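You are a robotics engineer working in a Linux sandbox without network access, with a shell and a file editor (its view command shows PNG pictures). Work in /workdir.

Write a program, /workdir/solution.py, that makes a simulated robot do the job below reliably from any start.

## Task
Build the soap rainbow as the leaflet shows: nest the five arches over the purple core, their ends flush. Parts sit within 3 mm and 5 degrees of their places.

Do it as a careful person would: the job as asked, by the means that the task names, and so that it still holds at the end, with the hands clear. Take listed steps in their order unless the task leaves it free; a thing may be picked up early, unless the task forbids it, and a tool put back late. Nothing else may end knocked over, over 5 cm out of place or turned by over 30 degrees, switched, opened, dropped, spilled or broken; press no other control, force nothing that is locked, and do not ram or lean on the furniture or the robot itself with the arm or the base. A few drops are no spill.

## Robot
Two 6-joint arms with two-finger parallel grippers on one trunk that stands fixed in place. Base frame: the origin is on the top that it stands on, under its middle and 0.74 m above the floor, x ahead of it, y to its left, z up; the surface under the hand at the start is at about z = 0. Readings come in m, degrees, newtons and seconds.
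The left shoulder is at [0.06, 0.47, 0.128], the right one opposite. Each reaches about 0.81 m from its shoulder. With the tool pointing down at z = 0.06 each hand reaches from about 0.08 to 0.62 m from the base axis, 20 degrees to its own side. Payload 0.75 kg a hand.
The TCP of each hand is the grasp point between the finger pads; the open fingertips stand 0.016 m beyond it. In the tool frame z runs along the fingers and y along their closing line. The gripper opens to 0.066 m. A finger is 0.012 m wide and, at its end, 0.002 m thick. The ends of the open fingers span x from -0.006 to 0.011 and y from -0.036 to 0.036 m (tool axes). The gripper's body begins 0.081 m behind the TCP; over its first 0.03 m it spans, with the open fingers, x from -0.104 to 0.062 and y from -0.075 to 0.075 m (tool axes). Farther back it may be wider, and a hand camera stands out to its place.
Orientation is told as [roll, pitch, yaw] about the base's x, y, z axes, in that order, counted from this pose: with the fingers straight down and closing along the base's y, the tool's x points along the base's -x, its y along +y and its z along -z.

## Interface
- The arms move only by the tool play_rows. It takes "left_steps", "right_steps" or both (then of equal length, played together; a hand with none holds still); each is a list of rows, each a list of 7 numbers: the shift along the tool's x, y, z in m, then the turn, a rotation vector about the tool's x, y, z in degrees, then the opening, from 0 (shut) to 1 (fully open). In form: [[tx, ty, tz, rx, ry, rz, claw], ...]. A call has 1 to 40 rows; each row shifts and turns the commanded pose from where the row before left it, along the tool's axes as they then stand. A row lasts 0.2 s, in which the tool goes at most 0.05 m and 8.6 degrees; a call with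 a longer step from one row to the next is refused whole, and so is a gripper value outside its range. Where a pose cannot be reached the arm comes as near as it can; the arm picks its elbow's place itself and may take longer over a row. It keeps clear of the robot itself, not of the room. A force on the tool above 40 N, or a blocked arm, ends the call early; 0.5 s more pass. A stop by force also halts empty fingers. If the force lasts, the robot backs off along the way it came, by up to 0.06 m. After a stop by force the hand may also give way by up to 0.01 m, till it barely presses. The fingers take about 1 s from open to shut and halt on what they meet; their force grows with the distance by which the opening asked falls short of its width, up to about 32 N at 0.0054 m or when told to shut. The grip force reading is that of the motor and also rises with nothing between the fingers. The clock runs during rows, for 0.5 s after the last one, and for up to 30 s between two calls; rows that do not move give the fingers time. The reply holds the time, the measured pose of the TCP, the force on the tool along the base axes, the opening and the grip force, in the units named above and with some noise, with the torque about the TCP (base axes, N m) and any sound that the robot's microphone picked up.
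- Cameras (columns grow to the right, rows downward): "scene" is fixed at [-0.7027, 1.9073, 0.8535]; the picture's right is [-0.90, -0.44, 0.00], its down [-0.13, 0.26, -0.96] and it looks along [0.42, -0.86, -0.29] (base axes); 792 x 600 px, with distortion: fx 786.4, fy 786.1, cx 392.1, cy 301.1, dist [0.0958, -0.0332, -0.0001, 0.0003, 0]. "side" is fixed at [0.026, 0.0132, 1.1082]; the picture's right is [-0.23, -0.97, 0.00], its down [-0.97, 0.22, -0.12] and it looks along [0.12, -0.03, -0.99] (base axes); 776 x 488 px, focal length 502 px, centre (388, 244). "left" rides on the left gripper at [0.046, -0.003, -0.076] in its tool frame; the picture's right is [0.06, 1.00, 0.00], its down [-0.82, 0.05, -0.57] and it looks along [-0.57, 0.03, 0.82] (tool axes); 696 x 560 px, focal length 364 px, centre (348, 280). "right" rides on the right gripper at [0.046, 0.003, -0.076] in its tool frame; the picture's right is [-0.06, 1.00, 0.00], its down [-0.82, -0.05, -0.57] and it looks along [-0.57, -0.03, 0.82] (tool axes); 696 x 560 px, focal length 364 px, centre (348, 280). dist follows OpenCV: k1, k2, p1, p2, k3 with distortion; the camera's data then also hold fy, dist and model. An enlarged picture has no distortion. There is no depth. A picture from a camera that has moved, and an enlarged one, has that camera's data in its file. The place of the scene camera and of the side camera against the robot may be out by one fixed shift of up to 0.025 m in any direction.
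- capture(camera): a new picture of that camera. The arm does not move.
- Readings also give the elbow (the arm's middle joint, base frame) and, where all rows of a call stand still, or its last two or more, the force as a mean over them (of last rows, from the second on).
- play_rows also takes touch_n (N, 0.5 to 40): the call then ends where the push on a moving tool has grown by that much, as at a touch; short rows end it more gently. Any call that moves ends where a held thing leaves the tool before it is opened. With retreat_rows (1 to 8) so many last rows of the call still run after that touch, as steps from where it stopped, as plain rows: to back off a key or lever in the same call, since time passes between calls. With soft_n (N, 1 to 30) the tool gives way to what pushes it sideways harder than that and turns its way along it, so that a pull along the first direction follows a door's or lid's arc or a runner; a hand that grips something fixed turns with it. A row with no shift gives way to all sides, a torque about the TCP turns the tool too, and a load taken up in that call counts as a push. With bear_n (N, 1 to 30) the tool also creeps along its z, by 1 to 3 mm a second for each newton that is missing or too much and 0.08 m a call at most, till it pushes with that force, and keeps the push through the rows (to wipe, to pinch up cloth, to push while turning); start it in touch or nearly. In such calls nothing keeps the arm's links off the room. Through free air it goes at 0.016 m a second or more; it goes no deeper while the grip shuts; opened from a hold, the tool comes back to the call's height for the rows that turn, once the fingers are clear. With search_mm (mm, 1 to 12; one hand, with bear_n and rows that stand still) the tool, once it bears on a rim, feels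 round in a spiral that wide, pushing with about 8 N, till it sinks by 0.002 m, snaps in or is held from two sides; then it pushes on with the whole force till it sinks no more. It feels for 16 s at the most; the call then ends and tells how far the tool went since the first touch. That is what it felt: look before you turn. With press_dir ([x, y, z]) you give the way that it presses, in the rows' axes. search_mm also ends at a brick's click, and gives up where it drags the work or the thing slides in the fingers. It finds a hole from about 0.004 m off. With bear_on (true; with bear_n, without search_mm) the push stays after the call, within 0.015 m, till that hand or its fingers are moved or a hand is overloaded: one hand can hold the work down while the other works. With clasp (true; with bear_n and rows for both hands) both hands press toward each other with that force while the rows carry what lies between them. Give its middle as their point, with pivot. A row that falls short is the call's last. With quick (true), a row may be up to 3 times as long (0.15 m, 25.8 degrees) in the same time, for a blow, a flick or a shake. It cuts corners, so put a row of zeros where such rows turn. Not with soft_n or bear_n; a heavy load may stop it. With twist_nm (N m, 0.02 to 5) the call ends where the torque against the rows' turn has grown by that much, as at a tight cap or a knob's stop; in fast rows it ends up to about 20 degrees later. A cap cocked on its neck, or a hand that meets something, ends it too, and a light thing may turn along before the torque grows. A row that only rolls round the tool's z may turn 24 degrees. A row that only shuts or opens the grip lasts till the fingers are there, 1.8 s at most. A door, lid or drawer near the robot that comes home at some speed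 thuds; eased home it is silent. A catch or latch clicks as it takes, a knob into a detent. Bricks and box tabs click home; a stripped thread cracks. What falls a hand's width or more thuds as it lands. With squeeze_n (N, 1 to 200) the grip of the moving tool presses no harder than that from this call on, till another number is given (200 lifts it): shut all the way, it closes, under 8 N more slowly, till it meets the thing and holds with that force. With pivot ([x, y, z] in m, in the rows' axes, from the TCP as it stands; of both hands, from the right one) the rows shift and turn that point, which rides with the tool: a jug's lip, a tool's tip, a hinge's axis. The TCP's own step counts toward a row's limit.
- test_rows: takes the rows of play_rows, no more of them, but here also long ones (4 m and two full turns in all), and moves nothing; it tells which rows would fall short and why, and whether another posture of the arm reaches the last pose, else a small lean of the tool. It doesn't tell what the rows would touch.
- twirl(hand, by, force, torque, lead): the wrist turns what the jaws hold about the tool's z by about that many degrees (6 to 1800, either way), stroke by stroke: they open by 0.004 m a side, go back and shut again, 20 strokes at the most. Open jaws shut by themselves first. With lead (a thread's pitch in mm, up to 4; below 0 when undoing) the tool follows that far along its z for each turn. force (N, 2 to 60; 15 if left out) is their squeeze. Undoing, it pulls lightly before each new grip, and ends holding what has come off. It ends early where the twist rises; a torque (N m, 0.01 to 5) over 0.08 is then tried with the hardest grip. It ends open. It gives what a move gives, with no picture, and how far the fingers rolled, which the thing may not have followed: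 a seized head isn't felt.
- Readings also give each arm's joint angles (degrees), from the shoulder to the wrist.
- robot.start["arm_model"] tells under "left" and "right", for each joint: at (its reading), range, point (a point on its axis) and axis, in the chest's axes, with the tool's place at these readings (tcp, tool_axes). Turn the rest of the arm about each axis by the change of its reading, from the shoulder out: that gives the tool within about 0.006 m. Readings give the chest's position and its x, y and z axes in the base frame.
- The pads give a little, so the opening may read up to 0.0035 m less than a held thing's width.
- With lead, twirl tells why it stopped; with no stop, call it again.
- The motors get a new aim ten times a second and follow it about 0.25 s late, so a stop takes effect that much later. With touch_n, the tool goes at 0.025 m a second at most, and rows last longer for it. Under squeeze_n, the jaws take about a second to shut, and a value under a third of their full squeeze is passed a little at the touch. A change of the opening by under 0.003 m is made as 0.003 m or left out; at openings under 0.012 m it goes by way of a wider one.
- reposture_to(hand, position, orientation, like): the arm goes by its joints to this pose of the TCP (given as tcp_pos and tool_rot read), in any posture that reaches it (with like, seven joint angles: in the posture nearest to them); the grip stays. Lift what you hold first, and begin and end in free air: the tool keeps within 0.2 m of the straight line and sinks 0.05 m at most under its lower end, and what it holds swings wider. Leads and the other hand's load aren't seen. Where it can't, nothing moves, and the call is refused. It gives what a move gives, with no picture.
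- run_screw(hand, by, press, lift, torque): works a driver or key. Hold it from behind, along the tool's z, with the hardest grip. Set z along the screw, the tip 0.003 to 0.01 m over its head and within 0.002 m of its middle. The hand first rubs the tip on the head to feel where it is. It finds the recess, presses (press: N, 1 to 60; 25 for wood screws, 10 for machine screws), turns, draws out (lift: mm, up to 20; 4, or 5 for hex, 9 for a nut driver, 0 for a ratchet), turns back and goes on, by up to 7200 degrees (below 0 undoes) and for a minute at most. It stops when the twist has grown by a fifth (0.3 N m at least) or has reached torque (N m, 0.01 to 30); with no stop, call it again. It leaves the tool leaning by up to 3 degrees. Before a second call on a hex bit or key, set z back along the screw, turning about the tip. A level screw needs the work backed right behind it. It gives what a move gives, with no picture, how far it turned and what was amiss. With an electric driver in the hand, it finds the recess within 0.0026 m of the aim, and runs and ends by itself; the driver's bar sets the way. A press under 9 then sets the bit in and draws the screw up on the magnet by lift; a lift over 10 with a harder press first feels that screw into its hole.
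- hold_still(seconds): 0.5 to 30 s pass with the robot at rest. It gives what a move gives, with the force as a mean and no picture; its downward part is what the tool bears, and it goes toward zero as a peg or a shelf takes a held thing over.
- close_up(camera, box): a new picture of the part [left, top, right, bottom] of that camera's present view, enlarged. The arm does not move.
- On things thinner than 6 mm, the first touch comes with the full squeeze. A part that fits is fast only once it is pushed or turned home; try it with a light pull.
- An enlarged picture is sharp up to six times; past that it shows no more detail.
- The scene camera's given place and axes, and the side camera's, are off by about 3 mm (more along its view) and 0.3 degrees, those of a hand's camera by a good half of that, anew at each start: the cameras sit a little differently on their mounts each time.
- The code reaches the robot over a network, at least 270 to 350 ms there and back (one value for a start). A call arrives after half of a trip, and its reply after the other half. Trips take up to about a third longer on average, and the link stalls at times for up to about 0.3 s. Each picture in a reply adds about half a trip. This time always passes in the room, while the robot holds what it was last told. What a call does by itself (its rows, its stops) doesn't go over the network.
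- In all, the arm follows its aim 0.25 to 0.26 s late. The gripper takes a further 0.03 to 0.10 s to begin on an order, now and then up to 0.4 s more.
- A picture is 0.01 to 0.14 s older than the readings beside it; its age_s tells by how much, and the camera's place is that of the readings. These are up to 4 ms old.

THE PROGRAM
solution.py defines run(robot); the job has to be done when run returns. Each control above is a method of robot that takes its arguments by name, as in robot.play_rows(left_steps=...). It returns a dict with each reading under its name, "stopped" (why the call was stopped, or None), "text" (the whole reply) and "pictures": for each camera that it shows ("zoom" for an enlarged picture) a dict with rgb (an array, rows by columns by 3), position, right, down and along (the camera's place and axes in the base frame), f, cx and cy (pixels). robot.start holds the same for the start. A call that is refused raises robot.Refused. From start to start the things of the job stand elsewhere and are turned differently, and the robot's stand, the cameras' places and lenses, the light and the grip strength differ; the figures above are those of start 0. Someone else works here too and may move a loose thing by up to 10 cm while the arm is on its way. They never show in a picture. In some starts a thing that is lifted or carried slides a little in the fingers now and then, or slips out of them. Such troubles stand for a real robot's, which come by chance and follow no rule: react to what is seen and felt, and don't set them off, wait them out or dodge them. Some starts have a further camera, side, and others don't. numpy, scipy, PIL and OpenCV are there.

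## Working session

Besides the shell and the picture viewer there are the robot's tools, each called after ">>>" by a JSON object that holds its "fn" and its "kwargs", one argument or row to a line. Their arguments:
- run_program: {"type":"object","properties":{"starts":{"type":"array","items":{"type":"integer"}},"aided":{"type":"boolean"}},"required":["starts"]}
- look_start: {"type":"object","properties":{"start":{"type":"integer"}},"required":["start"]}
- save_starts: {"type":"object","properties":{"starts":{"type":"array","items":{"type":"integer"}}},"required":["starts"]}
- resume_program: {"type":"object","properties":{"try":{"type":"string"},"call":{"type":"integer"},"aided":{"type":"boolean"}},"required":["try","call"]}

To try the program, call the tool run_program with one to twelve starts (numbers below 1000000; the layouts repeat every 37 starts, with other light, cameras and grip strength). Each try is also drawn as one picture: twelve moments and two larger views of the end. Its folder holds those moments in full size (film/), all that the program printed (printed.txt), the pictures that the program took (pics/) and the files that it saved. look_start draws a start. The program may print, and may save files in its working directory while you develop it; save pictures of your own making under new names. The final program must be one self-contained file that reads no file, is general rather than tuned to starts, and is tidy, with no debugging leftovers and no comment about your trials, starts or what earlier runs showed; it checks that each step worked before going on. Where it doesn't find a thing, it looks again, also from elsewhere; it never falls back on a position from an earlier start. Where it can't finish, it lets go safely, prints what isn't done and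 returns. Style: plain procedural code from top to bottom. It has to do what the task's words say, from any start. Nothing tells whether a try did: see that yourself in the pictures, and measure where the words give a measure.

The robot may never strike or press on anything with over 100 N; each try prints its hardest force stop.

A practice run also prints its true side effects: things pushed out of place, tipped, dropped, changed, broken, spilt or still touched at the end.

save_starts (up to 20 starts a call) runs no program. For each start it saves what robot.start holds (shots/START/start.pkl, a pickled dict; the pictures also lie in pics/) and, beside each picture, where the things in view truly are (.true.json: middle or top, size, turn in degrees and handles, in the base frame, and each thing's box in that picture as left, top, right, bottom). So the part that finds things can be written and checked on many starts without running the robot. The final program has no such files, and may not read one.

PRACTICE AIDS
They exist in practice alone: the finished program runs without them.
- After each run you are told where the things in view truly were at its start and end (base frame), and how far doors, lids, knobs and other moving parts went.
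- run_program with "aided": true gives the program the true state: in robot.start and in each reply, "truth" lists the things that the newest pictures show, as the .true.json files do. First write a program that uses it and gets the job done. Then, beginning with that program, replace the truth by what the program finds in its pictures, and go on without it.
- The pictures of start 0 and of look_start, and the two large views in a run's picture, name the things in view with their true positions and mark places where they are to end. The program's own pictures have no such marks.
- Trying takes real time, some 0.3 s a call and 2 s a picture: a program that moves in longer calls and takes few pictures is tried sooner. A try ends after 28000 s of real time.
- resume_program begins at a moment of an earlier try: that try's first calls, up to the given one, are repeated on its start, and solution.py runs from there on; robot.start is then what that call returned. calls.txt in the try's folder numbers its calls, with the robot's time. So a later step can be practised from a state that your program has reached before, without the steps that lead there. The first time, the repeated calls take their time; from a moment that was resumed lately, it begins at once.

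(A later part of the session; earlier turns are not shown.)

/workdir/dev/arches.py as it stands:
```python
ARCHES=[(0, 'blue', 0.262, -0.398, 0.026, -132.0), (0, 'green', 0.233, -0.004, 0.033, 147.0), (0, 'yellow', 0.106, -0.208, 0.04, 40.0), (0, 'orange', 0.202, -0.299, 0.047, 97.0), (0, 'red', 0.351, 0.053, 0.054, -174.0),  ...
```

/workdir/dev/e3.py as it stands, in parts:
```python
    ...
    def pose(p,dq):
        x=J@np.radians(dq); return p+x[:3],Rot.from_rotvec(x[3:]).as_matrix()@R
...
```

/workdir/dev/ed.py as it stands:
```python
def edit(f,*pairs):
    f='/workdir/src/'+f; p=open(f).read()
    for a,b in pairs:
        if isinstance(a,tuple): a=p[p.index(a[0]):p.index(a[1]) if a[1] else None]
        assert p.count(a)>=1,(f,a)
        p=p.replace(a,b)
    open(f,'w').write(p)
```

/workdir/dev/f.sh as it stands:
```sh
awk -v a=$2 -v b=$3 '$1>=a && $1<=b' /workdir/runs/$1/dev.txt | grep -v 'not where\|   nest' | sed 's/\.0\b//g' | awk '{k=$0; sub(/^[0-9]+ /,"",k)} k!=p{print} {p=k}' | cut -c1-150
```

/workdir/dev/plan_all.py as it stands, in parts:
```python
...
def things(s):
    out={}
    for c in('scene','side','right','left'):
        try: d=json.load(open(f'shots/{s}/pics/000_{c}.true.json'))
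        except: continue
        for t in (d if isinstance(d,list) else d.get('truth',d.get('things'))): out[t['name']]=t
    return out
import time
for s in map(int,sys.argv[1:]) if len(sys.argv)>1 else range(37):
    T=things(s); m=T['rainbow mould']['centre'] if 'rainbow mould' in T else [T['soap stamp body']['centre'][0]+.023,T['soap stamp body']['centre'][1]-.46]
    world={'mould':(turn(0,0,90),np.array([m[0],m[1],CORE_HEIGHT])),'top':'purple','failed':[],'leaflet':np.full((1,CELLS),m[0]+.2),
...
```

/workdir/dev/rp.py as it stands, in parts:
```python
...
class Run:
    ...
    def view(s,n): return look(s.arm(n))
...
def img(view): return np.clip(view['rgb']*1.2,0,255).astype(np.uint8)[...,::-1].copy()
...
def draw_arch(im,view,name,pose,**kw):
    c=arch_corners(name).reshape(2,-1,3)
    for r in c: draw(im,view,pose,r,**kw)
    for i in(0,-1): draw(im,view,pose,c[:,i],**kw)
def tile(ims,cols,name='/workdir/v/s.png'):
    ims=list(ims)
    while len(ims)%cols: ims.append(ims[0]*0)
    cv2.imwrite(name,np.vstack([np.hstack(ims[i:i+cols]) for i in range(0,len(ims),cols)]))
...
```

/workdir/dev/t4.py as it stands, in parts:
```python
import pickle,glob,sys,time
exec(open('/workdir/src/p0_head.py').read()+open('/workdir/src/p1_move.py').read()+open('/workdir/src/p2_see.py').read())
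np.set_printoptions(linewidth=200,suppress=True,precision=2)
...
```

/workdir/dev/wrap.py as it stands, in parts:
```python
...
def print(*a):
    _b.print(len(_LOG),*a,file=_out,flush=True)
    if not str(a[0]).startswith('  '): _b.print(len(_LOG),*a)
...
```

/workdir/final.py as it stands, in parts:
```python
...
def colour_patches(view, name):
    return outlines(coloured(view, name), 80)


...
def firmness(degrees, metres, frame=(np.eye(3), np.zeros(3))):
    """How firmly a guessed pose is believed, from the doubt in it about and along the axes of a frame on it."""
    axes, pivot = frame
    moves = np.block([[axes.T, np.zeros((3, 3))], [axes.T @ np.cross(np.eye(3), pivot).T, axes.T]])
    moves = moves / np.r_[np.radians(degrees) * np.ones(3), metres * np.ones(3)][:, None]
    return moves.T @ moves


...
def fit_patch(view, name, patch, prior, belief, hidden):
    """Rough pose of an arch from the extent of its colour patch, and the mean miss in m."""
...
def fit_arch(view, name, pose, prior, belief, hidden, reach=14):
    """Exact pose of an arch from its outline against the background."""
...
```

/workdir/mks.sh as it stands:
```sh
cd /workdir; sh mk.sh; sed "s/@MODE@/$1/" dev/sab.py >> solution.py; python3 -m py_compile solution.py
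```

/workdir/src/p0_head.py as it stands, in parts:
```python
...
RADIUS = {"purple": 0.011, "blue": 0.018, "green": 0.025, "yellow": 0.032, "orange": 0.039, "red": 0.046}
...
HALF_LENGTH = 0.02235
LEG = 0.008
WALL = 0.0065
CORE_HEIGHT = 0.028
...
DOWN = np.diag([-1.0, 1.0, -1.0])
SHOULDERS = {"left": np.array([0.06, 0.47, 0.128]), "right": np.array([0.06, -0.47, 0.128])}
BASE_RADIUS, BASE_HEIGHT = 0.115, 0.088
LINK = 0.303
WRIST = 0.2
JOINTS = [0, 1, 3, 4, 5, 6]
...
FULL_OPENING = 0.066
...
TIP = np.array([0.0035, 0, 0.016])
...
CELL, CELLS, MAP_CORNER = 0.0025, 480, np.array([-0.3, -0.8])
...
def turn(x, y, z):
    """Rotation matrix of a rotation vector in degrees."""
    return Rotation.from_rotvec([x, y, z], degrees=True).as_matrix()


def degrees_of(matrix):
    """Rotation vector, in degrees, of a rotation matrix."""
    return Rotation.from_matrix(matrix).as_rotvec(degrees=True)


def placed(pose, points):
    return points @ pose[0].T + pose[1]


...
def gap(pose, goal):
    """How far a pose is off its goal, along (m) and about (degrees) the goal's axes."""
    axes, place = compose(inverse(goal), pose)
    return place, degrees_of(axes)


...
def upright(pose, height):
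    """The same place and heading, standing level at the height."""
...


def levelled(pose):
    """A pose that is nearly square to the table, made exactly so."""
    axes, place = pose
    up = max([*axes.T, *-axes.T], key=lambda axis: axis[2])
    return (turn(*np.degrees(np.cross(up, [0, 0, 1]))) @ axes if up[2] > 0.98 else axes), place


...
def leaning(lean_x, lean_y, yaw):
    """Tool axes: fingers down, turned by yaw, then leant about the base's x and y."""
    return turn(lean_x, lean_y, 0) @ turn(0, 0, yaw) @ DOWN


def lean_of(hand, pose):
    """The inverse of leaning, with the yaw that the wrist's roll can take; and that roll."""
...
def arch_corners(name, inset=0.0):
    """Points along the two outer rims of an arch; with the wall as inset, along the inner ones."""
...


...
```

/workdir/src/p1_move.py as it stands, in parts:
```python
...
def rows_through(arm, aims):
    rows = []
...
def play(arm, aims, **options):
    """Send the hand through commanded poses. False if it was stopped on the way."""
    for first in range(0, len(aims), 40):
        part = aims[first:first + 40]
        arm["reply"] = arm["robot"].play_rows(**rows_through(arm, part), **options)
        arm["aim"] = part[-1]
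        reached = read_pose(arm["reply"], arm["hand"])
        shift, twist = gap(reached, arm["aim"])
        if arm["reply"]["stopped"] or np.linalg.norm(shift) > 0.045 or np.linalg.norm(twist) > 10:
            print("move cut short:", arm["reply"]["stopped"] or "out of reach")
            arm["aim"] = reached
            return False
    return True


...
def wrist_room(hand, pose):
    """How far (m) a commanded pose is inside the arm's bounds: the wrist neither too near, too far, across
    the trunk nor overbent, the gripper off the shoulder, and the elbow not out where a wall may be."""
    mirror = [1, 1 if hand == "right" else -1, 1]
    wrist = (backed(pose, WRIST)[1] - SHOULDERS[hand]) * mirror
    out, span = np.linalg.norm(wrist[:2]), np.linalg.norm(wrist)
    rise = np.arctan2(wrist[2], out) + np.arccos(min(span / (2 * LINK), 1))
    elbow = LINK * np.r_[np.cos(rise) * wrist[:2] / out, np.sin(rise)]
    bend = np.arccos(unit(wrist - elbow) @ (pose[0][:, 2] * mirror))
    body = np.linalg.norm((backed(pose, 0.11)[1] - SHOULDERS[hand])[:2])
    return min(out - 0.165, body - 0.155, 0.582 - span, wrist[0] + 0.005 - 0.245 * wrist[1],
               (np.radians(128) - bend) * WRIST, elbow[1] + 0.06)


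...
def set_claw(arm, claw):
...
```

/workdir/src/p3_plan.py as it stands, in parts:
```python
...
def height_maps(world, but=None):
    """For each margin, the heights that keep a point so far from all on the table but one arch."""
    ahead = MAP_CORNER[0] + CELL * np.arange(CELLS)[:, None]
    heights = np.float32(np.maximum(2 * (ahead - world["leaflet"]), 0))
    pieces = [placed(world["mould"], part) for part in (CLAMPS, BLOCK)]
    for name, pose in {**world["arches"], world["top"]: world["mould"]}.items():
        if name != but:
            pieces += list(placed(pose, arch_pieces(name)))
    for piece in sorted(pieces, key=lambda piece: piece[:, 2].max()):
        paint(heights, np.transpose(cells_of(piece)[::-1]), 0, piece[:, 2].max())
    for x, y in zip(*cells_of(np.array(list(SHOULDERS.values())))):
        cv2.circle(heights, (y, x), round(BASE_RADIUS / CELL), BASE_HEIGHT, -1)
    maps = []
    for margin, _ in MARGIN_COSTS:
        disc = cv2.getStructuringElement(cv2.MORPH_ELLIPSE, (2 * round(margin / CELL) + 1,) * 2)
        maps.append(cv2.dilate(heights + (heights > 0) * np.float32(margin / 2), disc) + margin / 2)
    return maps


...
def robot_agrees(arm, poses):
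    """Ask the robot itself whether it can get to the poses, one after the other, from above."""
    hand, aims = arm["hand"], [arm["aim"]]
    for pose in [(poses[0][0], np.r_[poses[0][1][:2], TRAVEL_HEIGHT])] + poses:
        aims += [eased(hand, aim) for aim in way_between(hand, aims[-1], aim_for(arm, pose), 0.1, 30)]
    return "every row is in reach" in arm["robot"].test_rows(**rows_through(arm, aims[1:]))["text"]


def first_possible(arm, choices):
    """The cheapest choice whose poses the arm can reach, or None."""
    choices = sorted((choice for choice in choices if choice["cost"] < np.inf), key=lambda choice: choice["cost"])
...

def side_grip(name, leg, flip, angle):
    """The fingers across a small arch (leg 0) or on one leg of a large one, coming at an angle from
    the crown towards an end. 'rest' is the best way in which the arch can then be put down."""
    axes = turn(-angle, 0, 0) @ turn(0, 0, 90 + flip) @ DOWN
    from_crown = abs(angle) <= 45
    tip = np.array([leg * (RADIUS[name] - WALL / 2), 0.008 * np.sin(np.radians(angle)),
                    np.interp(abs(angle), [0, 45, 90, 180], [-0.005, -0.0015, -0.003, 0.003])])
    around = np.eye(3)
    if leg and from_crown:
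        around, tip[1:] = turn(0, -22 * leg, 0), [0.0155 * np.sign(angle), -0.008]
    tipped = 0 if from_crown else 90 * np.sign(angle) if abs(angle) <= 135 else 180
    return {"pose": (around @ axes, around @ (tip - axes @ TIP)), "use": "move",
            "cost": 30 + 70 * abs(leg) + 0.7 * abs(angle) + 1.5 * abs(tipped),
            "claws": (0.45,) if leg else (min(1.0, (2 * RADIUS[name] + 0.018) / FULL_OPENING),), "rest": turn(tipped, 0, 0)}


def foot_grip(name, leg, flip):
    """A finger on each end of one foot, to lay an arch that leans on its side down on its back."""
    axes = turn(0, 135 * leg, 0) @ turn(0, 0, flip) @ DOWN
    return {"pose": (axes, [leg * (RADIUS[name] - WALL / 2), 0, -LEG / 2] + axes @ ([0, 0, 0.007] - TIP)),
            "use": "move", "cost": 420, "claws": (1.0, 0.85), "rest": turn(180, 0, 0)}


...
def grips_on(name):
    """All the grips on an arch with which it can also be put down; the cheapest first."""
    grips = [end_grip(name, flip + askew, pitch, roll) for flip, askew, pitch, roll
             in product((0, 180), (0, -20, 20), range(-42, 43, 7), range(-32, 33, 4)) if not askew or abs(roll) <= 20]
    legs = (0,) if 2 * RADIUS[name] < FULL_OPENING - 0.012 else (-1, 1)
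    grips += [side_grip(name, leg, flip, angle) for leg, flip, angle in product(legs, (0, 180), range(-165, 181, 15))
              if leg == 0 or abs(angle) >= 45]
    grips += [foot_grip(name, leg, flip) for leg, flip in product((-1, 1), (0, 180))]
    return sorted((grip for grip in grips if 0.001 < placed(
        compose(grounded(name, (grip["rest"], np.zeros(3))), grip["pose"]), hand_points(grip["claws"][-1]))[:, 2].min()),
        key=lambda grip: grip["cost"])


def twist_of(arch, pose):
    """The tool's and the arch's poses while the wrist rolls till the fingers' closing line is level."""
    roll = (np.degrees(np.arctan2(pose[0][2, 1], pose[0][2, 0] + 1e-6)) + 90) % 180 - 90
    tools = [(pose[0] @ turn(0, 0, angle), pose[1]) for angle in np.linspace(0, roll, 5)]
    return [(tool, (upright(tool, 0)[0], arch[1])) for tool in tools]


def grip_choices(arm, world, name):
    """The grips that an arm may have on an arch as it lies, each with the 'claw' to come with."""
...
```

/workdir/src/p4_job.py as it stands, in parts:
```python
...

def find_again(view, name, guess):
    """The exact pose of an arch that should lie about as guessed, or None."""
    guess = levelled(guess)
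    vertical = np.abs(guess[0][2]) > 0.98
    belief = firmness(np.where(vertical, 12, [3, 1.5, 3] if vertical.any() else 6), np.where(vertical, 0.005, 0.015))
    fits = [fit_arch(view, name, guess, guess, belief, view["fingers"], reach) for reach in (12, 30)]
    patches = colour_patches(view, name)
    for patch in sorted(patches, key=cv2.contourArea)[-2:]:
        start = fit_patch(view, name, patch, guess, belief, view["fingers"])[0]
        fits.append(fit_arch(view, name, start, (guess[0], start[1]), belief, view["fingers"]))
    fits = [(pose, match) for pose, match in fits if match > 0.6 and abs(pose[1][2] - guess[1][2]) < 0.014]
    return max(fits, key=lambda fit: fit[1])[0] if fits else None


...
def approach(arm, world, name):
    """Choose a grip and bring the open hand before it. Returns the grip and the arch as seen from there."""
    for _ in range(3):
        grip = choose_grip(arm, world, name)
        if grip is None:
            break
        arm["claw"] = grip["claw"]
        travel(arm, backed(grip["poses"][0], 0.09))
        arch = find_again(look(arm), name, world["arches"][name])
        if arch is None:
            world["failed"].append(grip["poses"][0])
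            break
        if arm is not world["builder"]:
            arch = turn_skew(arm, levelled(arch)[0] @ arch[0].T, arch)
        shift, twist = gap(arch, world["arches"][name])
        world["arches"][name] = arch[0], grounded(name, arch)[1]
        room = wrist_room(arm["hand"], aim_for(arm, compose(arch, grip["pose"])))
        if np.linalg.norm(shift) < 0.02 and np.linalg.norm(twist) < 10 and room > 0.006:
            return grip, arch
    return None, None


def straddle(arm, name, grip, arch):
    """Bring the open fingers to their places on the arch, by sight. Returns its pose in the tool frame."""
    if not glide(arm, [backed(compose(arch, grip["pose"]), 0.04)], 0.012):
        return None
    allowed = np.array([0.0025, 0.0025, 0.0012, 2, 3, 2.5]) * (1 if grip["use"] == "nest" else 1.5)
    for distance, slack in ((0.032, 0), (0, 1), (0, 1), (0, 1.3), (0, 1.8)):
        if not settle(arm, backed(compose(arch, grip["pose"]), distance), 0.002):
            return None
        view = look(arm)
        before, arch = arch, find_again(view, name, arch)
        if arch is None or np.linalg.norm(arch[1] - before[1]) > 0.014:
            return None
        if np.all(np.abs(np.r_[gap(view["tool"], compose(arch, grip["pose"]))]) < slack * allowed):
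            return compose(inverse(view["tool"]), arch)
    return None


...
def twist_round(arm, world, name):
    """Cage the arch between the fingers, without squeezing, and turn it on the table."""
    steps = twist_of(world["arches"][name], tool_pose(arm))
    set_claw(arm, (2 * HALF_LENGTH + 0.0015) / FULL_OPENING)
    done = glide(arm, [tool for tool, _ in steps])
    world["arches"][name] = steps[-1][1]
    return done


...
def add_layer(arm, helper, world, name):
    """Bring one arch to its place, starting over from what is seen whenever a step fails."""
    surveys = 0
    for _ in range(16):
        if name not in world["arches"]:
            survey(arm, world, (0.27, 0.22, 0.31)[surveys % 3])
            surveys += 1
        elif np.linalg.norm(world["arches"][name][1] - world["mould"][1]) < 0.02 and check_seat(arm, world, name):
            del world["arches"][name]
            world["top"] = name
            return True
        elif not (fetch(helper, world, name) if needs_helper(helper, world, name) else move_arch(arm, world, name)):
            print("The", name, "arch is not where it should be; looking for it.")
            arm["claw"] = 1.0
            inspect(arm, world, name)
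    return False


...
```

```bash
cd /workdir; sh dev/f.sh 022_start35 296 360 | cut -c1-200; cat > dev/t1.py <<'E'
exec(open('/workdir/dev/rp.py').read())
r=Run('022_start35'); ims=[]
for n,name,c,yaw in((311,'yellow',[.266,-.349,.02],-5),(324,'yellow',[.266,-.349,.02],-5),(337,'yellow',[.266,-.349,.02],-5),(571,'red',[.289,-.345,.027],-19)):
    v=r.view(n); res=[]
    for doubt in (1.5,10):
        axes=turn(0,0,yaw)@turn(0,180,0); guess=(axes,np.array(c)-axes[:,2]*(RADIUS[name]-LEG)/2)
        belief=firmness([3,doubt,12],[.015,.015,.005])
        fits=[fit_arch(v,name,guess,guess,belief,v['fingers'],k) for k in(12,30)]
        for patch in sorted(colour_patches(v,name), key=cv2.contourArea)[-2:]:
            start = fit_patch(v, name, patch, guess, belief, v["fingers"])[0]
            fits.append(fit_arch(v, name, start, (guess[0], start[1]), belief, v["fingers"]))
        print(n,doubt,[(np.round(gap(p,guess)[1]).tolist(),round(float(m),2)) for p,m in fits])
    im=img(v); draw_arch(im,v,name,max(fits,key=lambda f:f[1])[0]); ims.append(im[:380,100:600])
tile(ims,2)
E
python3 dev/t1.py
```

```text
307   any yellow ([264, -354, 15], 'yaw176 up[-0.15, -0.03, -0.99]') ([0.266, -0.349, 0.02], -5, 169)
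308   grip yellow r ('move', 331, 'lean', [45, -3, 86], 'd', [-0, -0.71, -0.71], 'close', [1, 0, -0], 0.45)
311   again yellow None ([0.266, -0.349, 0.02], -5, 169)
320   any yellow ([266, -346, 18], 'yaw176 up[-0.19, -0.03, -0.98]') ([0.266, -0.349, 0.02], -5, 169)
321   grip yellow r ('move', 331, 'lean', [45, -3, -94], 'd', [-0, -0.71, -0.71], 'close', [-1, -0, 0], 0.45)
324   again yellow None ([0.266, -0.349, 0.02], -5, 169)
333   any yellow ([264, -353, 17], 'yaw-5 up[0.19, 0.06, -0.98]') ([0.266, -0.349, 0.02], -5, 169)
334   grip yellow r ('move', 339, 'lean', [41, -12, -90], 'd', [-0, 0.71, -0.71], 'close', [1, 0, 0], 0.45)
337   again yellow None ([0.266, -0.349, 0.02], -5, 169)
346   any yellow ([264, -354, 17], 'yaw174 up[-0.24, -0.06, -0.97]') ([0.266, -0.349, 0.02], -5, 169)
347   grip yellow r ('move', 388, 'lean', [-50, -5, 77], 'd', [-0, 0.71, -0.71], 'close', [1, 0, 0], 0.45)
351   again yellow ([264, -342, 18], 'yaw176 up[-0.17, -0.01, -0.99]') ([0.266, -0.349, 0.02], -5, 169)
355   again yellow ([264, -342, 15], 'yaw176 up[-0.07, -0.03, -1]') ([0.266, -0.349, 0.02], -5, 169)
357   again yellow ([265, -342, 15], 'yaw176 up[-0.1, -0.03, -0.99]') ([0.266, -0.349, 0.02], -5, 169)
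359   held yellow ([-2.3, 0, -0.9], [-1.4, -3.3, 0.1]) 0.006 ([0.268, -0.349, 0.02], -5, 169)
360   spot yellow (5, [300, -340, 22], 'yaw150 up[0, 1, 0]', [40, -18, 65])
311 1.5 [([-5.0, -1.0, -2.0], 0.37), ([1.0, -3.0, 1.0], 0.55), ([1.0, -3.0, 1.0], 0.54)]
311 10 [([-3.0, -14.0, 3.0], 0.4), ([-8.0, -4.0, -1.0], 0.49), ([4.0, -11.0, 0.0], 0.85)]
324 1.5 [([-1.0, -0.0, -3.0], 0.41), ([3.0, -2.0, -0.0], 0.7), ([2.0, -1.0, -0.0], 0.72), ([3.0, -2.0, -0.0], 0.77)]
324 10 [([0.0, -0.0, -3.0], 0.35), ([-1.0, -9.0, 3.0], 0.36), ([-1.0, -15.0, 0.0], 0.56), ([4.0, -11.0, -0.0], 0.92)]
337 1.5 [([-2.0, -1.0, -3.0], 0.42), ([5.0, -1.0, -6.0], 0.43), ([-1.0, 1.0, -2.0], 0.36), ([3.0, -2.0, 0.0], 0.77)]
337 10 [([2.0, -4.0, -4.0], 0.38), ([3.0, 27.0, -2.0], 0.54), ([-1.0, -24.0, -1.0], 0.6), ([4.0, -11.0, -0.0], 0.9)]
571 1.5 [([0.0, -1.0, -5.0], 0.24), ([2.0, -4.0, -1.0], 0.67), ([0.0, 0.0, -1.0], 0.31), ([-0.0, -1.0, -2.0], 0.48)]
571 10 [([-1.0, -11.0, 1.0], 0.46), ([2.0, -16.0, -1.0], 0.68), ([0.0, -1.0, -1.0], 0.31), ([2.0, -16.0, -1.0], 0.64)]
```

View /workdir/v/s.png

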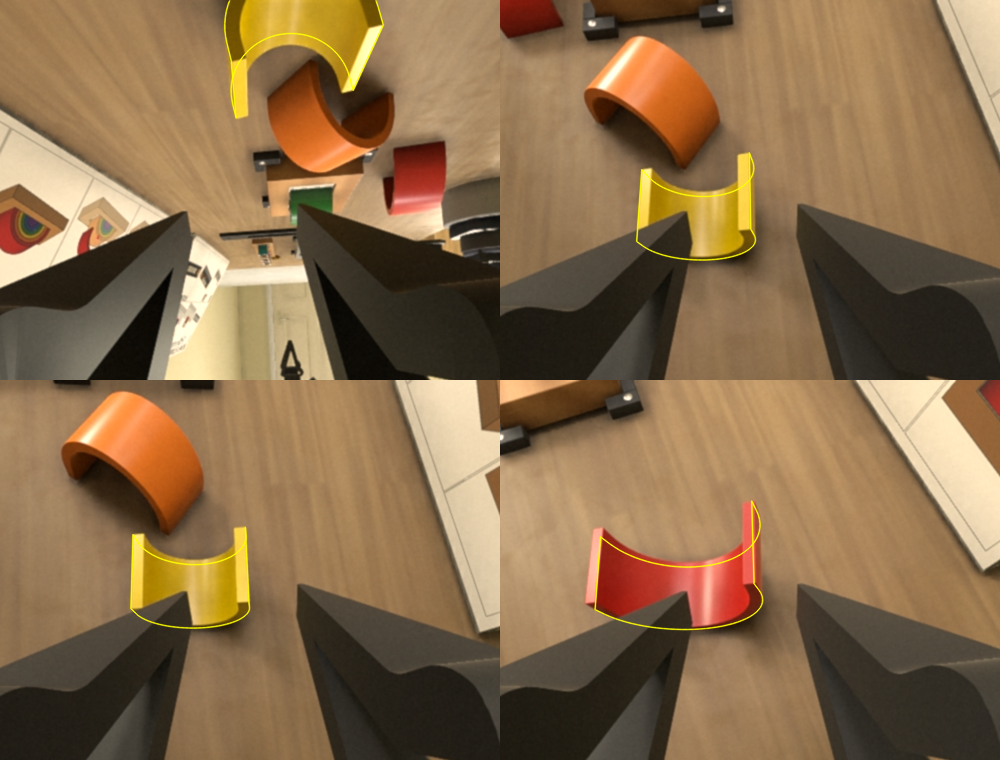

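```bash
cd /workdir; rm -rf src_v4; cp -r src src_v4; python3 - <<'E'
exec(open('dev/ed.py').read())
edit('p0_head.py',
('''    """A pose that is nearly square to the table, made exactly so."""
    axes, place = pose
    up = max([*axes.T, *-axes.T], key=lambda axis: axis[2])
''','''    """The pose of an arch that stands nearly upright or nearly on end, made exactly so."""
    axes, place = pose
    up = max([axes[:, 2], axes[:, 1], -axes[:, 1]], key=lambda axis: axis[2])
'''),
('''BASE_RADIUS, BASE_HEIGHT = 0.115, 0.088
''','''BASE_RADIUS, BASE_HEIGHT = 0.115, 0.088
ELBOW_ROOM, HAND_ROOM = 0.06, 0.12
'''))
edit('p1_move.py',
('''nor overbent, the gripper off the shoulder, and the elbow not out where a wall may be."""''','''nor overbent, the gripper off the shoulder, and no joint out where a wall may be."""'''),
('elbow[1] + 0.06)','min(elbow[1], wrist[1]) + ELBOW_ROOM)'))
edit('p3_plan.py',
('''    maps = []
''','''    heights[:, :round((SHOULDERS["right"][1] - HAND_ROOM - MAP_CORNER[1]) / CELL)] = 1
    maps = []
'''))
edit('p4_job.py',
('def find_again(view, name, guess):','def find_again(view, name, guess, least=0.6):'),
('''    vertical = np.abs(guess[0][2]) > 0.98
    belief = firmness(np.where(vertical, 12, [3, 1.5, 3] if vertical.any() else 6), np.where(vertical, 0.005, 0.015))
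''','''    vertical = np.abs(guess[0][2]) > 0.9999
    belief = firmness(np.where(vertical, 12, [3, 1.5, 3] if vertical.any() else 7), np.where(vertical, 0.005, 0.015))
'''),
('if match > 0.6 and abs(pose[1][2] - guess[1][2])','if match > least and abs(pose[1][2] - guess[1][2])'),
('find_again(view, name, arch)\n        if arch is None or','find_again(view, name, arch, 0.4)\n        if arch is None or'))
E
sed -i 's/_hook(.find_again.,lambda p,v,n,g:/_hook("find_again",lambda p,v,n,g,*a:/' dev/wrap.py; sh mk.sh
cat > dev/t26.py <<'E'
import sys; sys.argv=['x']; src=open('dev/plan_all.py').read(); exec(src[:src.index('import time')])
s=26; T=things(s); m=T['rainbow mould']['centre']
print(m,[r for r in ARCHES if r[0]==26])
world={'mould':(turn(0,0,90),np.array([m[0],m[1],CORE_HEIGHT])),'top':'purple','failed':[],'leaflet':np.full((1,CELLS),m[0]+.2),
           'arches':{n:(turn(0,0,yaw),np.array([x,y,LEG])) for k,n,x,y,h,yaw in ARCHES if k==s}}
arm={'pose':(leaning(0,0,90),np.array([.24,-.1,.1])),'hand':'right','sag':np.array([.002,-.002,-.004,0,0,0]),'skew':np.eye(3)}
for R in (0.001,0.09,0.1,0.105,0.11,0.115):
    F.BASE_RADIUS=R
    C=sorted((c for c in grip_choices(arm,world,'blue') if c['cost']<np.inf),key=lambda c:c['cost'])
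    print(R,len(C),[(c['use'],round(c['cost']),np.round(lean_of('right',c['poses'][0])[0]).tolist(),round(c['claw'],2),round(wrist_room('right',c['poses'][0])*1e3)) for c in C[:4]])
E
python3 dev/t26.py; grep -l "" runs/*start26/dev.txt | xargs grep -h "grip blue" | head
```

```text
[0.19, -0.2, 0.02] [(26, 'blue', 0.027, -0.32, 0.026, -22.0), (26, 'green', 0.083, -0.076, 0.033, 118.0), (26, 'yellow', 0.196, -0.335, 0.04, 167.0), (26, 'orange', 0.272, -0.357, 0.047, 94.0), (26, 'red', 0.323, -0.189, 0.054, 113.0)]
0.001 27 [('twist', 113, [-7.0, 28.0, 180.0], 1.0, 11), ('twist', 114, [-8.0, 25.0, 161.0], 0.85, 12), ('twist', 115, [-8.0, 25.0, -19.0], 0.85, 10), ('twist', 117, [-7.0, 28.0, -0.0], 1.0, 12)]
0.09 13 [('twist', 138, [-16.0, 35.0, 183.0], 1.0, 27), ('twist', 143, [-16.0, 28.0, 182.0], 1.0, 14), ('twist', 153, [-16.0, 41.0, 184.0], 1.0, 29), ('twist', 169, [-20.0, 41.0, 186.0], 1.0, 36)]
0.1 2 [('twist', 204, [-20.0, 34.0, 184.0], 1.0, 29), ('twist', 209, [-20.0, 41.0, 186.0], 1.0, 36)]
0.105 0 []
0.11 0 []
0.115 0 []
44   grip blue None
76   grip blue None
108   grip blue None
140   grip blue None
48   grip blue None
57   grip blue None
66   grip blue None
75   grip blue None
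84   grip blue None
93   grip blue None
```

```bash
cd /workdir; for d in runs/*start26; do echo $d; grep -h "grip blue\|built\|Not done\|cut short" $d/dev.txt | head -8| cut -c1-170; done; cat dev/body2.py 2>/dev/null | head -50; ls dev
```

```text
runs/010_start26
runs/012_start26
44   grip blue None
76   grip blue None
108   grip blue None
140   grip blue None
140 Not done: blue, green, yellow, orange, red not nested.
runs/013_start26
runs/014_start26
48   grip blue None
57   grip blue None
66   grip blue None
75   grip blue None
84   grip blue None
93   grip blue None
102   grip blue None
111   grip blue None
runs/015_start26
31   grip blue None
44   grip blue ('twist', 170, 'lean', [-20.0, 41.0, 185.0], 'd', [-0.47, -0.54, 0.7], 'close', [-0.5, 0.8, 0.3], 1.0)
54 move cut short: stopped in row 6 (right hand): the held thing left the tool; the commanded pose is now the measured one
66   grip blue ('twist', 126, 'lean', [-9.0, 29.0, 176.0], 'd', [0.36, 0.35, 0.86], 'close', [0.4, -0.9, 0.2], 1.0)
78 move cut short: stopped in row 6 (right hand): the held thing left the tool; the commanded pose is now the measured one
90   grip blue ('move', 55, 'lean', [-7.0, 41.0, 190.0], 'd', [0.67, -0.0, 0.74], 'close', [-0.0, -1.0, 0.0], 1.0)
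119   grip blue ('nest', 0, 'lean', [0.0, 0.0, 180.0], 'd', [-0.0, -0.0, 1.0], 'close', [-0.0, -1.0, 0.0], 1.0)
319 The rainbow is built.
a1.py
a2.py
an1.py
arches.py
ba.py
base.py
blocked.py
body.py
calls.py
col.py
core.py
cover.py
dims.py
e1.py
e2.py
e3.py
e4.py
e5.py
e6.py
e7.py
ed.py
ev.py
exp_reach.py
f.sh
fing.py
fing2.py
fing3.py
h2.py
kin.py
off.py
plan_all.py
press.py
r_again.py
r_any.py
rp.py
sab.py
settle.py
sheet.py
t1.py
t2.py
t26.py
t3.py
t4.py
vis0.py
wall.py
wrap.pygrep: runs/010_start26/dev.txt: No such file or directory
grep: runs/013_start26/dev.txt: No such file or directory
```

>>> {"fn": "look_start", "kwargs": {
  "start": 26
}}

```text
clock: 0.0
left_tcp_pos: [0.2877, -0.0038, 0.2143]
left_tool_rot: [1.2, 0.6, -0.5]
left_wrist_force: [0.3, -1.6, 1.1]
left_torque: [0.08, 0.02, 0.0]
left_opening: 0.066
left_finger_force: 0.1
left_joint angles: [64.3, 44.4, 0.0, 23.3, 0.1, 113.5, 63.8]
left_elbow: [0.17, 0.242, 0.301]
right_tcp_pos: [0.3531, -0.408, 0.2739]
right_tool_rot: [-0.3, 0.9, 0.0]
right_wrist_force: [0.8, -0.5, 0.1]
right_torque: [-0.02, 0.05, -0.05]
right_opening: 0.066
right_finger_force: 0.1
right_joint angles: [12.0, -10.1, 0.0, 92.5, -0.1, 98.6, 11.9]
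right_elbow: [0.0651, -0.4688, 0.4341]
chest position: [0.0002, 0.0001, 0.1278]
chest axes: [[1.0, -0.0004, 0.0], [0.0004, 1.0, 0.0], [0.0, 0.0, 1.0]]
pictures: runs/023_start26/pics/000_scene.png, runs/023_start26/pics/000_right.png, runs/023_start26/pics/000_left.png, runs/023_start26/pics/000_side.png
```

```bash
cd /workdir; python3 - <<'E'
exec(open('dev/ed.py').read())
edit('p3_plan.py',
(('def side_grip(','def foot_grip('),'''def side_grip(name, leg, yaw, angle):
    """The fingers across a small arch (leg 0) or on one leg of a large one, coming at an angle from
    the crown towards an end. 'rest' is the best way in which the arch can then be put down."""
    askew = (yaw + 90) % 180 - 90
    axes = turn(0, 0, askew) @ turn(-angle, 0, 0) @ turn(0, 0, 90 + yaw - askew) @ DOWN
    from_crown = abs(angle) <= 45
    tip = np.array([leg * (RADIUS[name] - WALL / 2), 0.008 * np.sin(np.radians(angle)),
                    np.interp(abs(angle), [0, 45, 90, 180], [-0.005, -0.0015, -0.003, 0.003])])
    around, claw = np.eye(3), min(1.0, (2 * RADIUS[name] + 0.018 + 0.0003 * abs(askew)) / FULL_OPENING)
    if leg and from_crown:
        around, tip[1:] = turn(0, -22 * leg, 0), [0.0155 * np.sign(angle), -0.008]
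    tipped = 0 if from_crown else 90 * np.sign(angle) if abs(angle) <= 135 else 180
    return {"pose": (around @ axes, around @ (tip - axes @ TIP)), "use": "twist" if askew else "move",
            "cost": (60 if askew else 30) + 70 * abs(leg) + 0.7 * abs(angle) + 1.5 * abs(tipped) + abs(askew),
            "claws": (0.45 if leg else claw,), "rest": turn(tipped, 0, 0)}


'''),
('''    grips += [foot_grip(''','''    grips += [side_grip(name, 0, flip + askew, angle) for flip, askew, angle
              in product((0, 180), (-30, -15, 15, 30), range(-45, 46, 15)) if legs == (0,)]
    grips += [foot_grip('''),
('''    return [(tool, (upright(tool, 0)[0], arch[1])) for tool in tools]
''','''    across = abs(arch[0][:, 0] @ pose[0][:, 1]) > abs(arch[0][:, 1] @ pose[0][:, 1])
    return [(tool, (upright(tool, 0)[0] @ turn(0, 0, 90 * across), arch[1])) for tool in tools]
'''))
edit('p4_job.py',
('''    set_claw(arm, (2 * HALF_LENGTH + 0.0015) / FULL_OPENING)
''','''    tool, arch = steps[-1]
    set_claw(arm, (np.ptp(placed(arch, arch_corners(name)) @ tool[0][:, 1]) + 0.0015) / FULL_OPENING)
'''),
('''    world["arches"][name] = steps[-1][1]
''','''    world["arches"][name] = arch
'''))
E
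sh mk.sh; python3 dev/t26.py; time python3 dev/plan_all.py
```

```text
[0.19, -0.2, 0.02] [(26, 'blue', 0.027, -0.32, 0.026, -22.0), (26, 'green', 0.083, -0.076, 0.033, 118.0), (26, 'yellow', 0.196, -0.335, 0.04, 167.0), (26, 'orange', 0.272, -0.357, 0.047, 94.0), (26, 'red', 0.323, -0.189, 0.054, 113.0)]
0.001 28 [('twist', 113, [-7.0, 28.0, 180.0], 1.0, 11), ('twist', 114, [-8.0, 25.0, 161.0], 0.85, 12), ('twist', 115, [-8.0, 25.0, -19.0], 0.85, 10), ('twist', 117, [-7.0, 28.0, -0.0], 1.0, 12)]
0.09 14 [('twist', 138, [-16.0, 35.0, 183.0], 1.0, 27), ('twist', 143, [-16.0, 28.0, 182.0], 1.0, 14), ('twist', 152, [-28.0, 35.0, 218.0], 0.95, 32), ('twist', 153, [-16.0, 41.0, 184.0], 1.0, 29)]
0.1 3 [('twist', 152, [-28.0, 35.0, 218.0], 0.95, 32), ('twist', 204, [-20.0, 34.0, 184.0], 1.0, 29), ('twist', 209, [-20.0, 41.0, 186.0], 1.0, 36)]
0.105 1 [('twist', 152, [-28.0, 35.0, 218.0], 0.95, 32)]
0.11 1 [('twist', 152, [-28.0, 35.0, 218.0], 0.95, 32)]
0.115 1 [('twist', 156, [-28.0, 35.0, 218.0], 0.95, 32)]
0 r e41/3
1 o e51/8; r e41/6
2 g e42/8; y tw91/20 e41/6
3 g e56/10
4 y tw90/20 e41/6; r e52/7
5 y e36/6
6 r e35/5
7 b e66/5; g S76/27; r e41/6
8 g S65/21; r e41/8
9 b e42/7; y e35/6; r tw90/16 e36/5
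10 r e40/6
11 g e42/4; r e37/4
12 b S66/19; g e43/4; r e52/7
13 b e42/8; g e41/6; o e37/6
14 g e35/3
15 r e35/5
16 b e36/7; g S65/23; r e41/6
17 g e46/10; r e40/7
18 
19 b e57/6; g e52/7; r e40/6
20 b S106/21; g e53/8; r e38/3
21 y tw96/24 e46/5; r tw94/16 e43/7
22 g e46/8
23 o e41/7
24 r e61/8
25 g e49/6; y e47/3; r e45/7
26 b tw156/0 S76/25; g e56/5
27 b e41/7; g e48/6; r tw84/12 e36/6
28 g e40/4; y sq14; r e65/9
29 
30 g e36/6
31 b e42/5; g e45/5; o e35/6
32 b tw105/16 e41/11; y e59/6
33 g e52/4; y tw97/24 e46/9; o e46/7
34 g S67/24
35 
36 g e41/10; y e38/5; r tw86/12 e36/7
real	6m38.829s
user	6m38.371s
sys	0m0.392s
```

```bash
cd /workdir; python3 - <<'E'
exec(open('dev/ed.py').read())
edit('p3_plan.py',
('''def side_grip(name, leg, yaw, angle):
''','''def width_at(name, askew):
    """How far apart the fingers are when they touch the sides of an arch, turned askew to them."""
    return (2 * RADIUS[name] + 0.012 * abs(np.sin(np.radians(askew)))) / np.cos(np.radians(askew))


def side_grip(name, leg, yaw, angle):
'''),
('''    around, claw = np.eye(3), min(1.0, (2 * RADIUS[name] + 0.018 + 0.0003 * abs(askew)) / FULL_OPENING)
''','''    around, claw = np.eye(3), min(1.0, (width_at(name, askew) + 0.018) / FULL_OPENING)
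'''),
('''    legs = (0,) if 2 * RADIUS[name] < FULL_OPENING - 0.012 else (-1, 1)
''','''    legs = (0,) if width_at(name, 0) < FULL_OPENING - 0.008 else (-1, 1)
'''),
('''in product((0, 180), (-30, -15, 15, 30), range(-45, 46, 15)) if legs == (0,)]''',
'''in product((0, 180), range(-40, 41, 10), (-45, -37, -25, 0, 25, 37, 45))
              if askew and width_at(name, askew) < FULL_OPENING - 0.008]'''))
E
sh mk.sh; python3 dev/t26.py; python3 dev/plan_all.py 26 32 20
```

```text
[0.19, -0.2, 0.02] [(26, 'blue', 0.027, -0.32, 0.026, -22.0), (26, 'green', 0.083, -0.076, 0.033, 118.0), (26, 'yellow', 0.196, -0.335, 0.04, 167.0), (26, 'orange', 0.272, -0.357, 0.047, 94.0), (26, 'red', 0.323, -0.189, 0.054, 113.0)]
0.001 31 [('twist', 113, [-7.0, 28.0, 180.0], 1.0, 11), ('twist', 114, [-8.0, 25.0, 161.0], 0.85, 12), ('twist', 115, [-8.0, 25.0, -19.0], 0.85, 10), ('twist', 117, [-7.0, 28.0, -0.0], 1.0, 12)]
0.09 17 [('twist', 138, [-16.0, 35.0, 183.0], 1.0, 27), ('twist', 143, [-16.0, 28.0, 182.0], 1.0, 14), ('twist', 146, [-23.0, 29.0, 218.0], 1.0, 17), ('twist', 152, [-28.0, 35.0, 218.0], 1.0, 32)]
0.1 6 [('twist', 146, [-23.0, 29.0, 218.0], 1.0, 17), ('twist', 152, [-28.0, 35.0, 218.0], 1.0, 32), ('twist', 156, [-17.0, 33.0, 208.0], 1.0, 34), ('twist', 161, [-21.0, 40.0, 208.0], 1.0, 46)]
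0.105 4 [('twist', 146, [-23.0, 29.0, 218.0], 1.0, 17), ('twist', 152, [-28.0, 35.0, 218.0], 1.0, 32), ('twist', 161, [-21.0, 40.0, 208.0], 1.0, 46), ('twist', 196, [-17.0, 33.0, 208.0], 1.0, 34)]
0.11 3 [('twist', 146, [-23.0, 29.0, 218.0], 1.0, 17), ('twist', 152, [-28.0, 35.0, 218.0], 1.0, 32), ('twist', 201, [-21.0, 40.0, 208.0], 1.0, 46)]
0.115 2 [('twist', 156, [-28.0, 35.0, 218.0], 1.0, 32), ('twist', 190, [-23.0, 29.0, 218.0], 1.0, 17)]
26 b tw156/0 S76/25; g e56/5
32 b tw105/16 e41/11; y e59/6
20 b S106/21; g e53/8; r e38/3
```

```bash
cd /workdir; cat > dev/t26b.py <<'E'
import sys; sys.argv=['x']; src=open('dev/plan_all.py').read(); exec(src[:src.index('import time')])
s=26; T=things(s); m=T['rainbow mould']['centre']; rng=np.random.default_rng(0)
for k in range(30):
    world={'mould':(turn(0,0,90),np.array([m[0],m[1],CORE_HEIGHT])),'top':'purple','failed':[],'leaflet':np.full((1,CELLS),m[0]+.2),
           'arches':{n:(turn(0,0,yaw+rng.normal(0,2)),np.array([x,y,LEG])+np.r_[rng.normal(0,.006,2),0]) for k,n,x,y,h,yaw in ARCHES if k==s}}
    arm={'pose':(leaning(0,0,90),np.array([.24,-.1,.1])),'hand':'right','sag':np.r_[rng.normal(0,.003,3),rng.normal(0,.7,3)],'skew':turn(*rng.normal(0,2.2,3))}
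    C=sorted((c for c in grip_choices(arm,world,'blue') if c['cost']<np.inf),key=lambda c:c['cost'])
    print((world['arches']['blue'][1][:2]*1e3).round(),degrees_of(arm['skew']).round(),len(C),[(c['use'],round(c['cost']),np.round(lean_of('right',c['poses'][0])[0]).tolist()) for c in C[:1]])
E
python3 dev/t26b.py
```

```text
[  26. -316.] [ 3. -1.  1.] 4 [('twist', 142, [-34.0, 30.0, 228.0])]
[  28. -324.] [-1.  3.  4.] 1 [('twist', 206, [-29.0, 35.0, 220.0])]
[  35. -318.] [-5.  0.  2.] 5 [('twist', 146, [-35.0, 28.0, 232.0])]
[  23. -309.] [-2.  1.  2.] 5 [('twist', 152, [-29.0, 34.0, 220.0])]
[  23. -328.] [2. 2. 3.] 1 [('twist', 246, [-28.0, 35.0, 218.0])]
[  32. -320.] [1. 1. 1.] 3 [('twist', 150, [-24.0, 29.0, 220.0])]
[  25. -331.] [-0.  0. -3.] 0 []
[  33. -314.] [-1. -4. -3.] 4 [('twist', 146, [-24.0, 28.0, 221.0])]
[  27. -322.] [ 1. -0.  1.] 2 [('twist', 156, [-29.0, 34.0, 220.0])]
[  24. -325.] [-2. -7. -3.] 1 [('twist', 196, [-28.0, 35.0, 218.0])]
[  25. -315.] [-1. -2. -1.] 2 [('twist', 152, [-29.0, 34.0, 221.0])]
[  32. -324.] [ 0. -2. -2.] 2 [('twist', 206, [-28.0, 35.0, 218.0])]
[  31. -327.] [ 1. -1. -1.] 3 [('twist', 196, [-33.0, 31.0, 227.0])]
[  20. -314.] [-1.  1. -1.] 2 [('twist', 152, [-29.0, 34.0, 220.0])]
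[  21. -313.] [0. 2. 2.] 2 [('twist', 152, [-28.0, 35.0, 219.0])]
[  39. -314.] [-3. -2.  0.] 4 [('twist', 140, [-26.0, 26.0, 225.0])]
[  24. -326.] [ 2. -2.  3.] 2 [('twist', 156, [-33.0, 31.0, 226.0])]
[  28. -320.] [-2.  4. -2.] 1 [('twist', 156, [-27.0, 36.0, 217.0])]
[  30. -321.] [-0. -1. -2.] 3 [('twist', 156, [-29.0, 35.0, 220.0])]
[  34. -321.] [-1. -9.  1.] 6 [('twist', 140, [-27.0, 26.0, 226.0])]
[  38. -323.] [ 1. -4. -2.] 4 [('twist', 190, [-28.0, 24.0, 229.0])]
[  29. -320.] [-1.  4.  1.] 2 [('twist', 156, [-29.0, 34.0, 220.0])]
[  36. -316.] [ 0.  2. -1.] 4 [('twist', 146, [-33.0, 30.0, 228.0])]
[  29. -327.] [-2. -2.  3.] 3 [('twist', 190, [-28.0, 24.0, 229.0])]
[  25. -320.] [-3. -3.  0.] 3 [('twist', 146, [-33.0, 30.0, 228.0])]
[  19. -321.] [0. 2. 2.] 1 [('twist', 192, [-26.0, 37.0, 216.0])]
[  17. -320.] [-5.  0. -3.] 1 [('twist', 152, [-27.0, 36.0, 217.0])]
[  36. -323.] [ 1. -0.  0.] 3 [('twist', 156, [-33.0, 30.0, 228.0])]
[  20. -326.] [ 4.  3. -1.] 1 [('twist', 236, [-28.0, 35.0, 219.0])]
[  33. -321.] [2. 1. 2.] 4 [('twist', 140, [-27.0, 25.0, 227.0])]
```

>>> {"fn": "run_program", "kwargs": {
  "starts": [26],
  "aided": true
}}

```text
start 26: the program ran to its end; ended at 770 s after 250 calls; force stops 0; side effects: none; picture: runs/024_start26/film.png
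truly, at the start (base frame, m): blue soap arch middle [0.027, -0.32, 0.013], turned -22.0 degrees; green soap arch middle [0.083, -0.076, 0.017], turned 118.0 degrees; yellow soap arch middle [0.196, -0.335, 0.02], turned 167.0 degrees; orange soap arch middle [0.272, -0.357, 0.024], turned 94.0 degrees; red soap arch middle [0.323, -0.189, 0.027], turned 113.0 degrees; clamp frame middle [0.24, 0.088, 0.004], turned 0.0 degrees; teal letter block middle [0.265, 0.17, 0.021], turned -90.0 degrees; red letter block middle [0.265, 0.2, 0.021], turned -90.0 degrees; rainbow leaflet middle [0.485, -0.229, 0.133], turned -88.0 degrees; rainbow mould middle [0.19, -0.2, 0.02], turned -90.0 degrees; yellow letter block middle [0.265, 0.23, 0.021], turned -90.0 degrees; blue letter block middle [0.265, 0.26, 0.021], turned -90.0 degrees; letter rack middle [0.265, 0.26, 0.006], turned -90.0 degrees; stamp leaflet middle [0.479, 0.26, 0.133], turned -90.0 degrees; orange letter block middle [0.265, 0.29, 0.021], turned -90.0 degrees; soap stamp body middle [0.167, 0.26, 0.02], turned -90.0 degrees
truly, at the end (base frame, m): blue soap arch middle [0.191, -0.2, 0.033], turned -90.0 degrees; green soap arch middle [0.19, -0.2, 0.037], turned 90.0 degrees; yellow soap arch middle [0.189, -0.199, 0.04], turned -90.0 degrees; orange soap arch middle [0.19, -0.199, 0.044], turned 90.0 degrees; red soap arch middle [0.191, -0.2, 0.047], turned 90.0 degrees; purple letter block middle [0.265, 0.32, 0.021], turned -90.0 degrees; orange letter block middle [0.265, 0.29, 0.021], turned -90.0 degrees; blue letter block middle [0.265, 0.26, 0.021], turned -90.0 degrees; letter rack middle [0.265, 0.26, 0.006], turned -90.0 degrees; yellow letter block middle [0.265, 0.23, 0.021],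 turned -90.0 degrees; stamp leaflet middle [0.479, 0.26, 0.133], turned -90.0 degrees; soap stamp body middle [0.167, 0.26, 0.02], turned -90.0 degrees; red letter block middle [0.265, 0.2, 0.021], turned -90.0 degrees; rainbow leaflet middle [0.485, -0.229, 0.133], turned -88.0 degrees; rainbow mould middle [0.19, -0.201, 0.02], turned -90.0 degrees; teal letter block middle [0.265, 0.17, 0.021], turned -90.0 degrees
249 The rainbow is built.
```

```bash
cd /workdir; python3 - <<'E'
exec(open('dev/ed.py').read())
edit('p1_move.py',
('''        arm["reply"] = arm["robot"].play_rows(**rows_through(arm, part), **options)
''','''        try:
            arm["reply"] = arm["robot"].play_rows(**rows_through(arm, part), **options)
        except arm["robot"].Refused as refusal:
            print("A move was refused:", refusal)
            return False
'''),
('print("move cut short:", arm["reply"]["stopped"] or "out of reach")','print("A move was cut short:", arm["reply"]["stopped"] or "out of reach")'))
edit('p3_plan.py',
('''    return "every row is in reach" in arm["robot"].test_rows(**rows_through(arm, aims[1:]))["text"]
''','''    try:
        return "every row is in reach" in arm["robot"].test_rows(**rows_through(arm, aims[1:]))["text"]
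    except arm["robot"].Refused:
        return False
'''))
edit('p4_job.py',('for _ in range(16):','for _ in range(24):'))
E
sh dev/f.sh 024_start26 25 100; sh mks.sh side
```

```text
26   survey {'blue': [26, -322], 'yellow': [197, -338], 'orange': [273, -361], 'red': [325, -190], 'green': [83, -75]} leaflet [396, 392, 389, 386, 38
27   grip blue r ('twist', 156, 'lean', [-28, 36, 218], 'd', [-0.35, -0.61, 0.71], 'close', [-0.9, 0.5, 0], 1)
30   again blue ([25, -316, 12], 'yaw157 up[0.02, -0, 1]') ([0.027, -0.32, 0.013], -22, 0)
34   again blue ([26, -317, 12], 'yaw157 up[0.02, -0, 1]') ([0.027, -0.32, 0.013], -22, 0)
36   again blue ([27, -317, 12], 'yaw157 up[0.03, -0, 1]') ([0.027, -0.32, 0.013], -22, 0)
41   grip blue r ('move', 76, 'lean', [-27, 36, 216], 'd', [-0, 0.71, 0.71], 'close', [1, -0, 0], np.float64(0.82))
44   again blue ([17, -322, 12], 'yaw-44 up[-0.02, -0.01, 1]') ([0.019, -0.325, 0.013], -43, 0)
45   grip blue r ('twist', 210, 'lean', [-26, 38, 216], 'd', [0.12, 0.7, 0.71], 'close', [1, -0.2, 0], np.float64(0.86))
47   again blue ([17, -322, 12], 'yaw-44 up[-0.03, -0.01, 1]') ([0.019, -0.325, 0.013], -43, 0)
50   again blue ([19, -322, 12], 'yaw-44 up[-0.03, -0, 1]') ([0.019, -0.325, 0.013], -43, 0)
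57   grip blue r ('move', 76, 'lean', [-25, 37, 214], 'd', [-0, 0.71, 0.71], 'close', [1, -0, 0], np.float64(0.82))
60   again blue ([17, -320, 12], 'yaw-54 up[-0.02, -0, 1]') ([0.019, -0.323, 0.013], -54, 0)
63   again blue ([18, -320, 12], 'yaw-54 up[-0.02, -0.01, 1]') ([0.019, -0.323, 0.013], -54, 0)
65   again blue ([19, -320, 13], 'yaw-54 up[-0.02, -0, 1]') ([0.019, -0.323, 0.013], -54, 0)
67   held blue ([-1, 0.2, 0], [0.2, 0, 0.6]) 0.0352 ([0.018, -0.322, 0.013], -53, 0)
68   spot blue (25, [260, -60, 8], 'yaw-90 up[0, 0, 1]', [1, 45, 179])
71   held blue ([0, -0, 0.1], [-0.2, 0.1, -0]) 0.0352 ([0.259, -0.061, 0.034], -89, 2)
77   grip blue r ('nest', 2, 'lean', [0, 0, 90], 'd', [-0, -0, 1], 'close', [-0, -1, 0], 1)
80   again blue ([264, -60, 13], 'yaw-90 up[-0.03, -0, 1]') ([0.263, -0.06, 0.013], -89, 0)
84   again blue ([264, -59, 14], 'yaw-89 up[-0.02, -0, 1]') ([0.263, -0.06, 0.013], -89, 0)
88   again blue ([264, -59, 14], 'yaw-90 up[-0.01, -0, 1]') ([0.263, -0.06, 0.013], -89, 0)
90   again blue ([263, -58, 14], 'yaw-89 up[-0.02, -0, 1]') ([0.263, -0.06, 0.013], -89, 0)
92   held blue ([-0.9, 0.7, -0.2], [0.4, -0, -0.2]) 0.0445 ([0.263, -0.059, 0.013], -89, 0)
98   held blue ([0, 0, 0], [-0.1, 1.1, 0.1]) 0.0445 ([0.191, -0.202, 0.059], -90, 1)
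```

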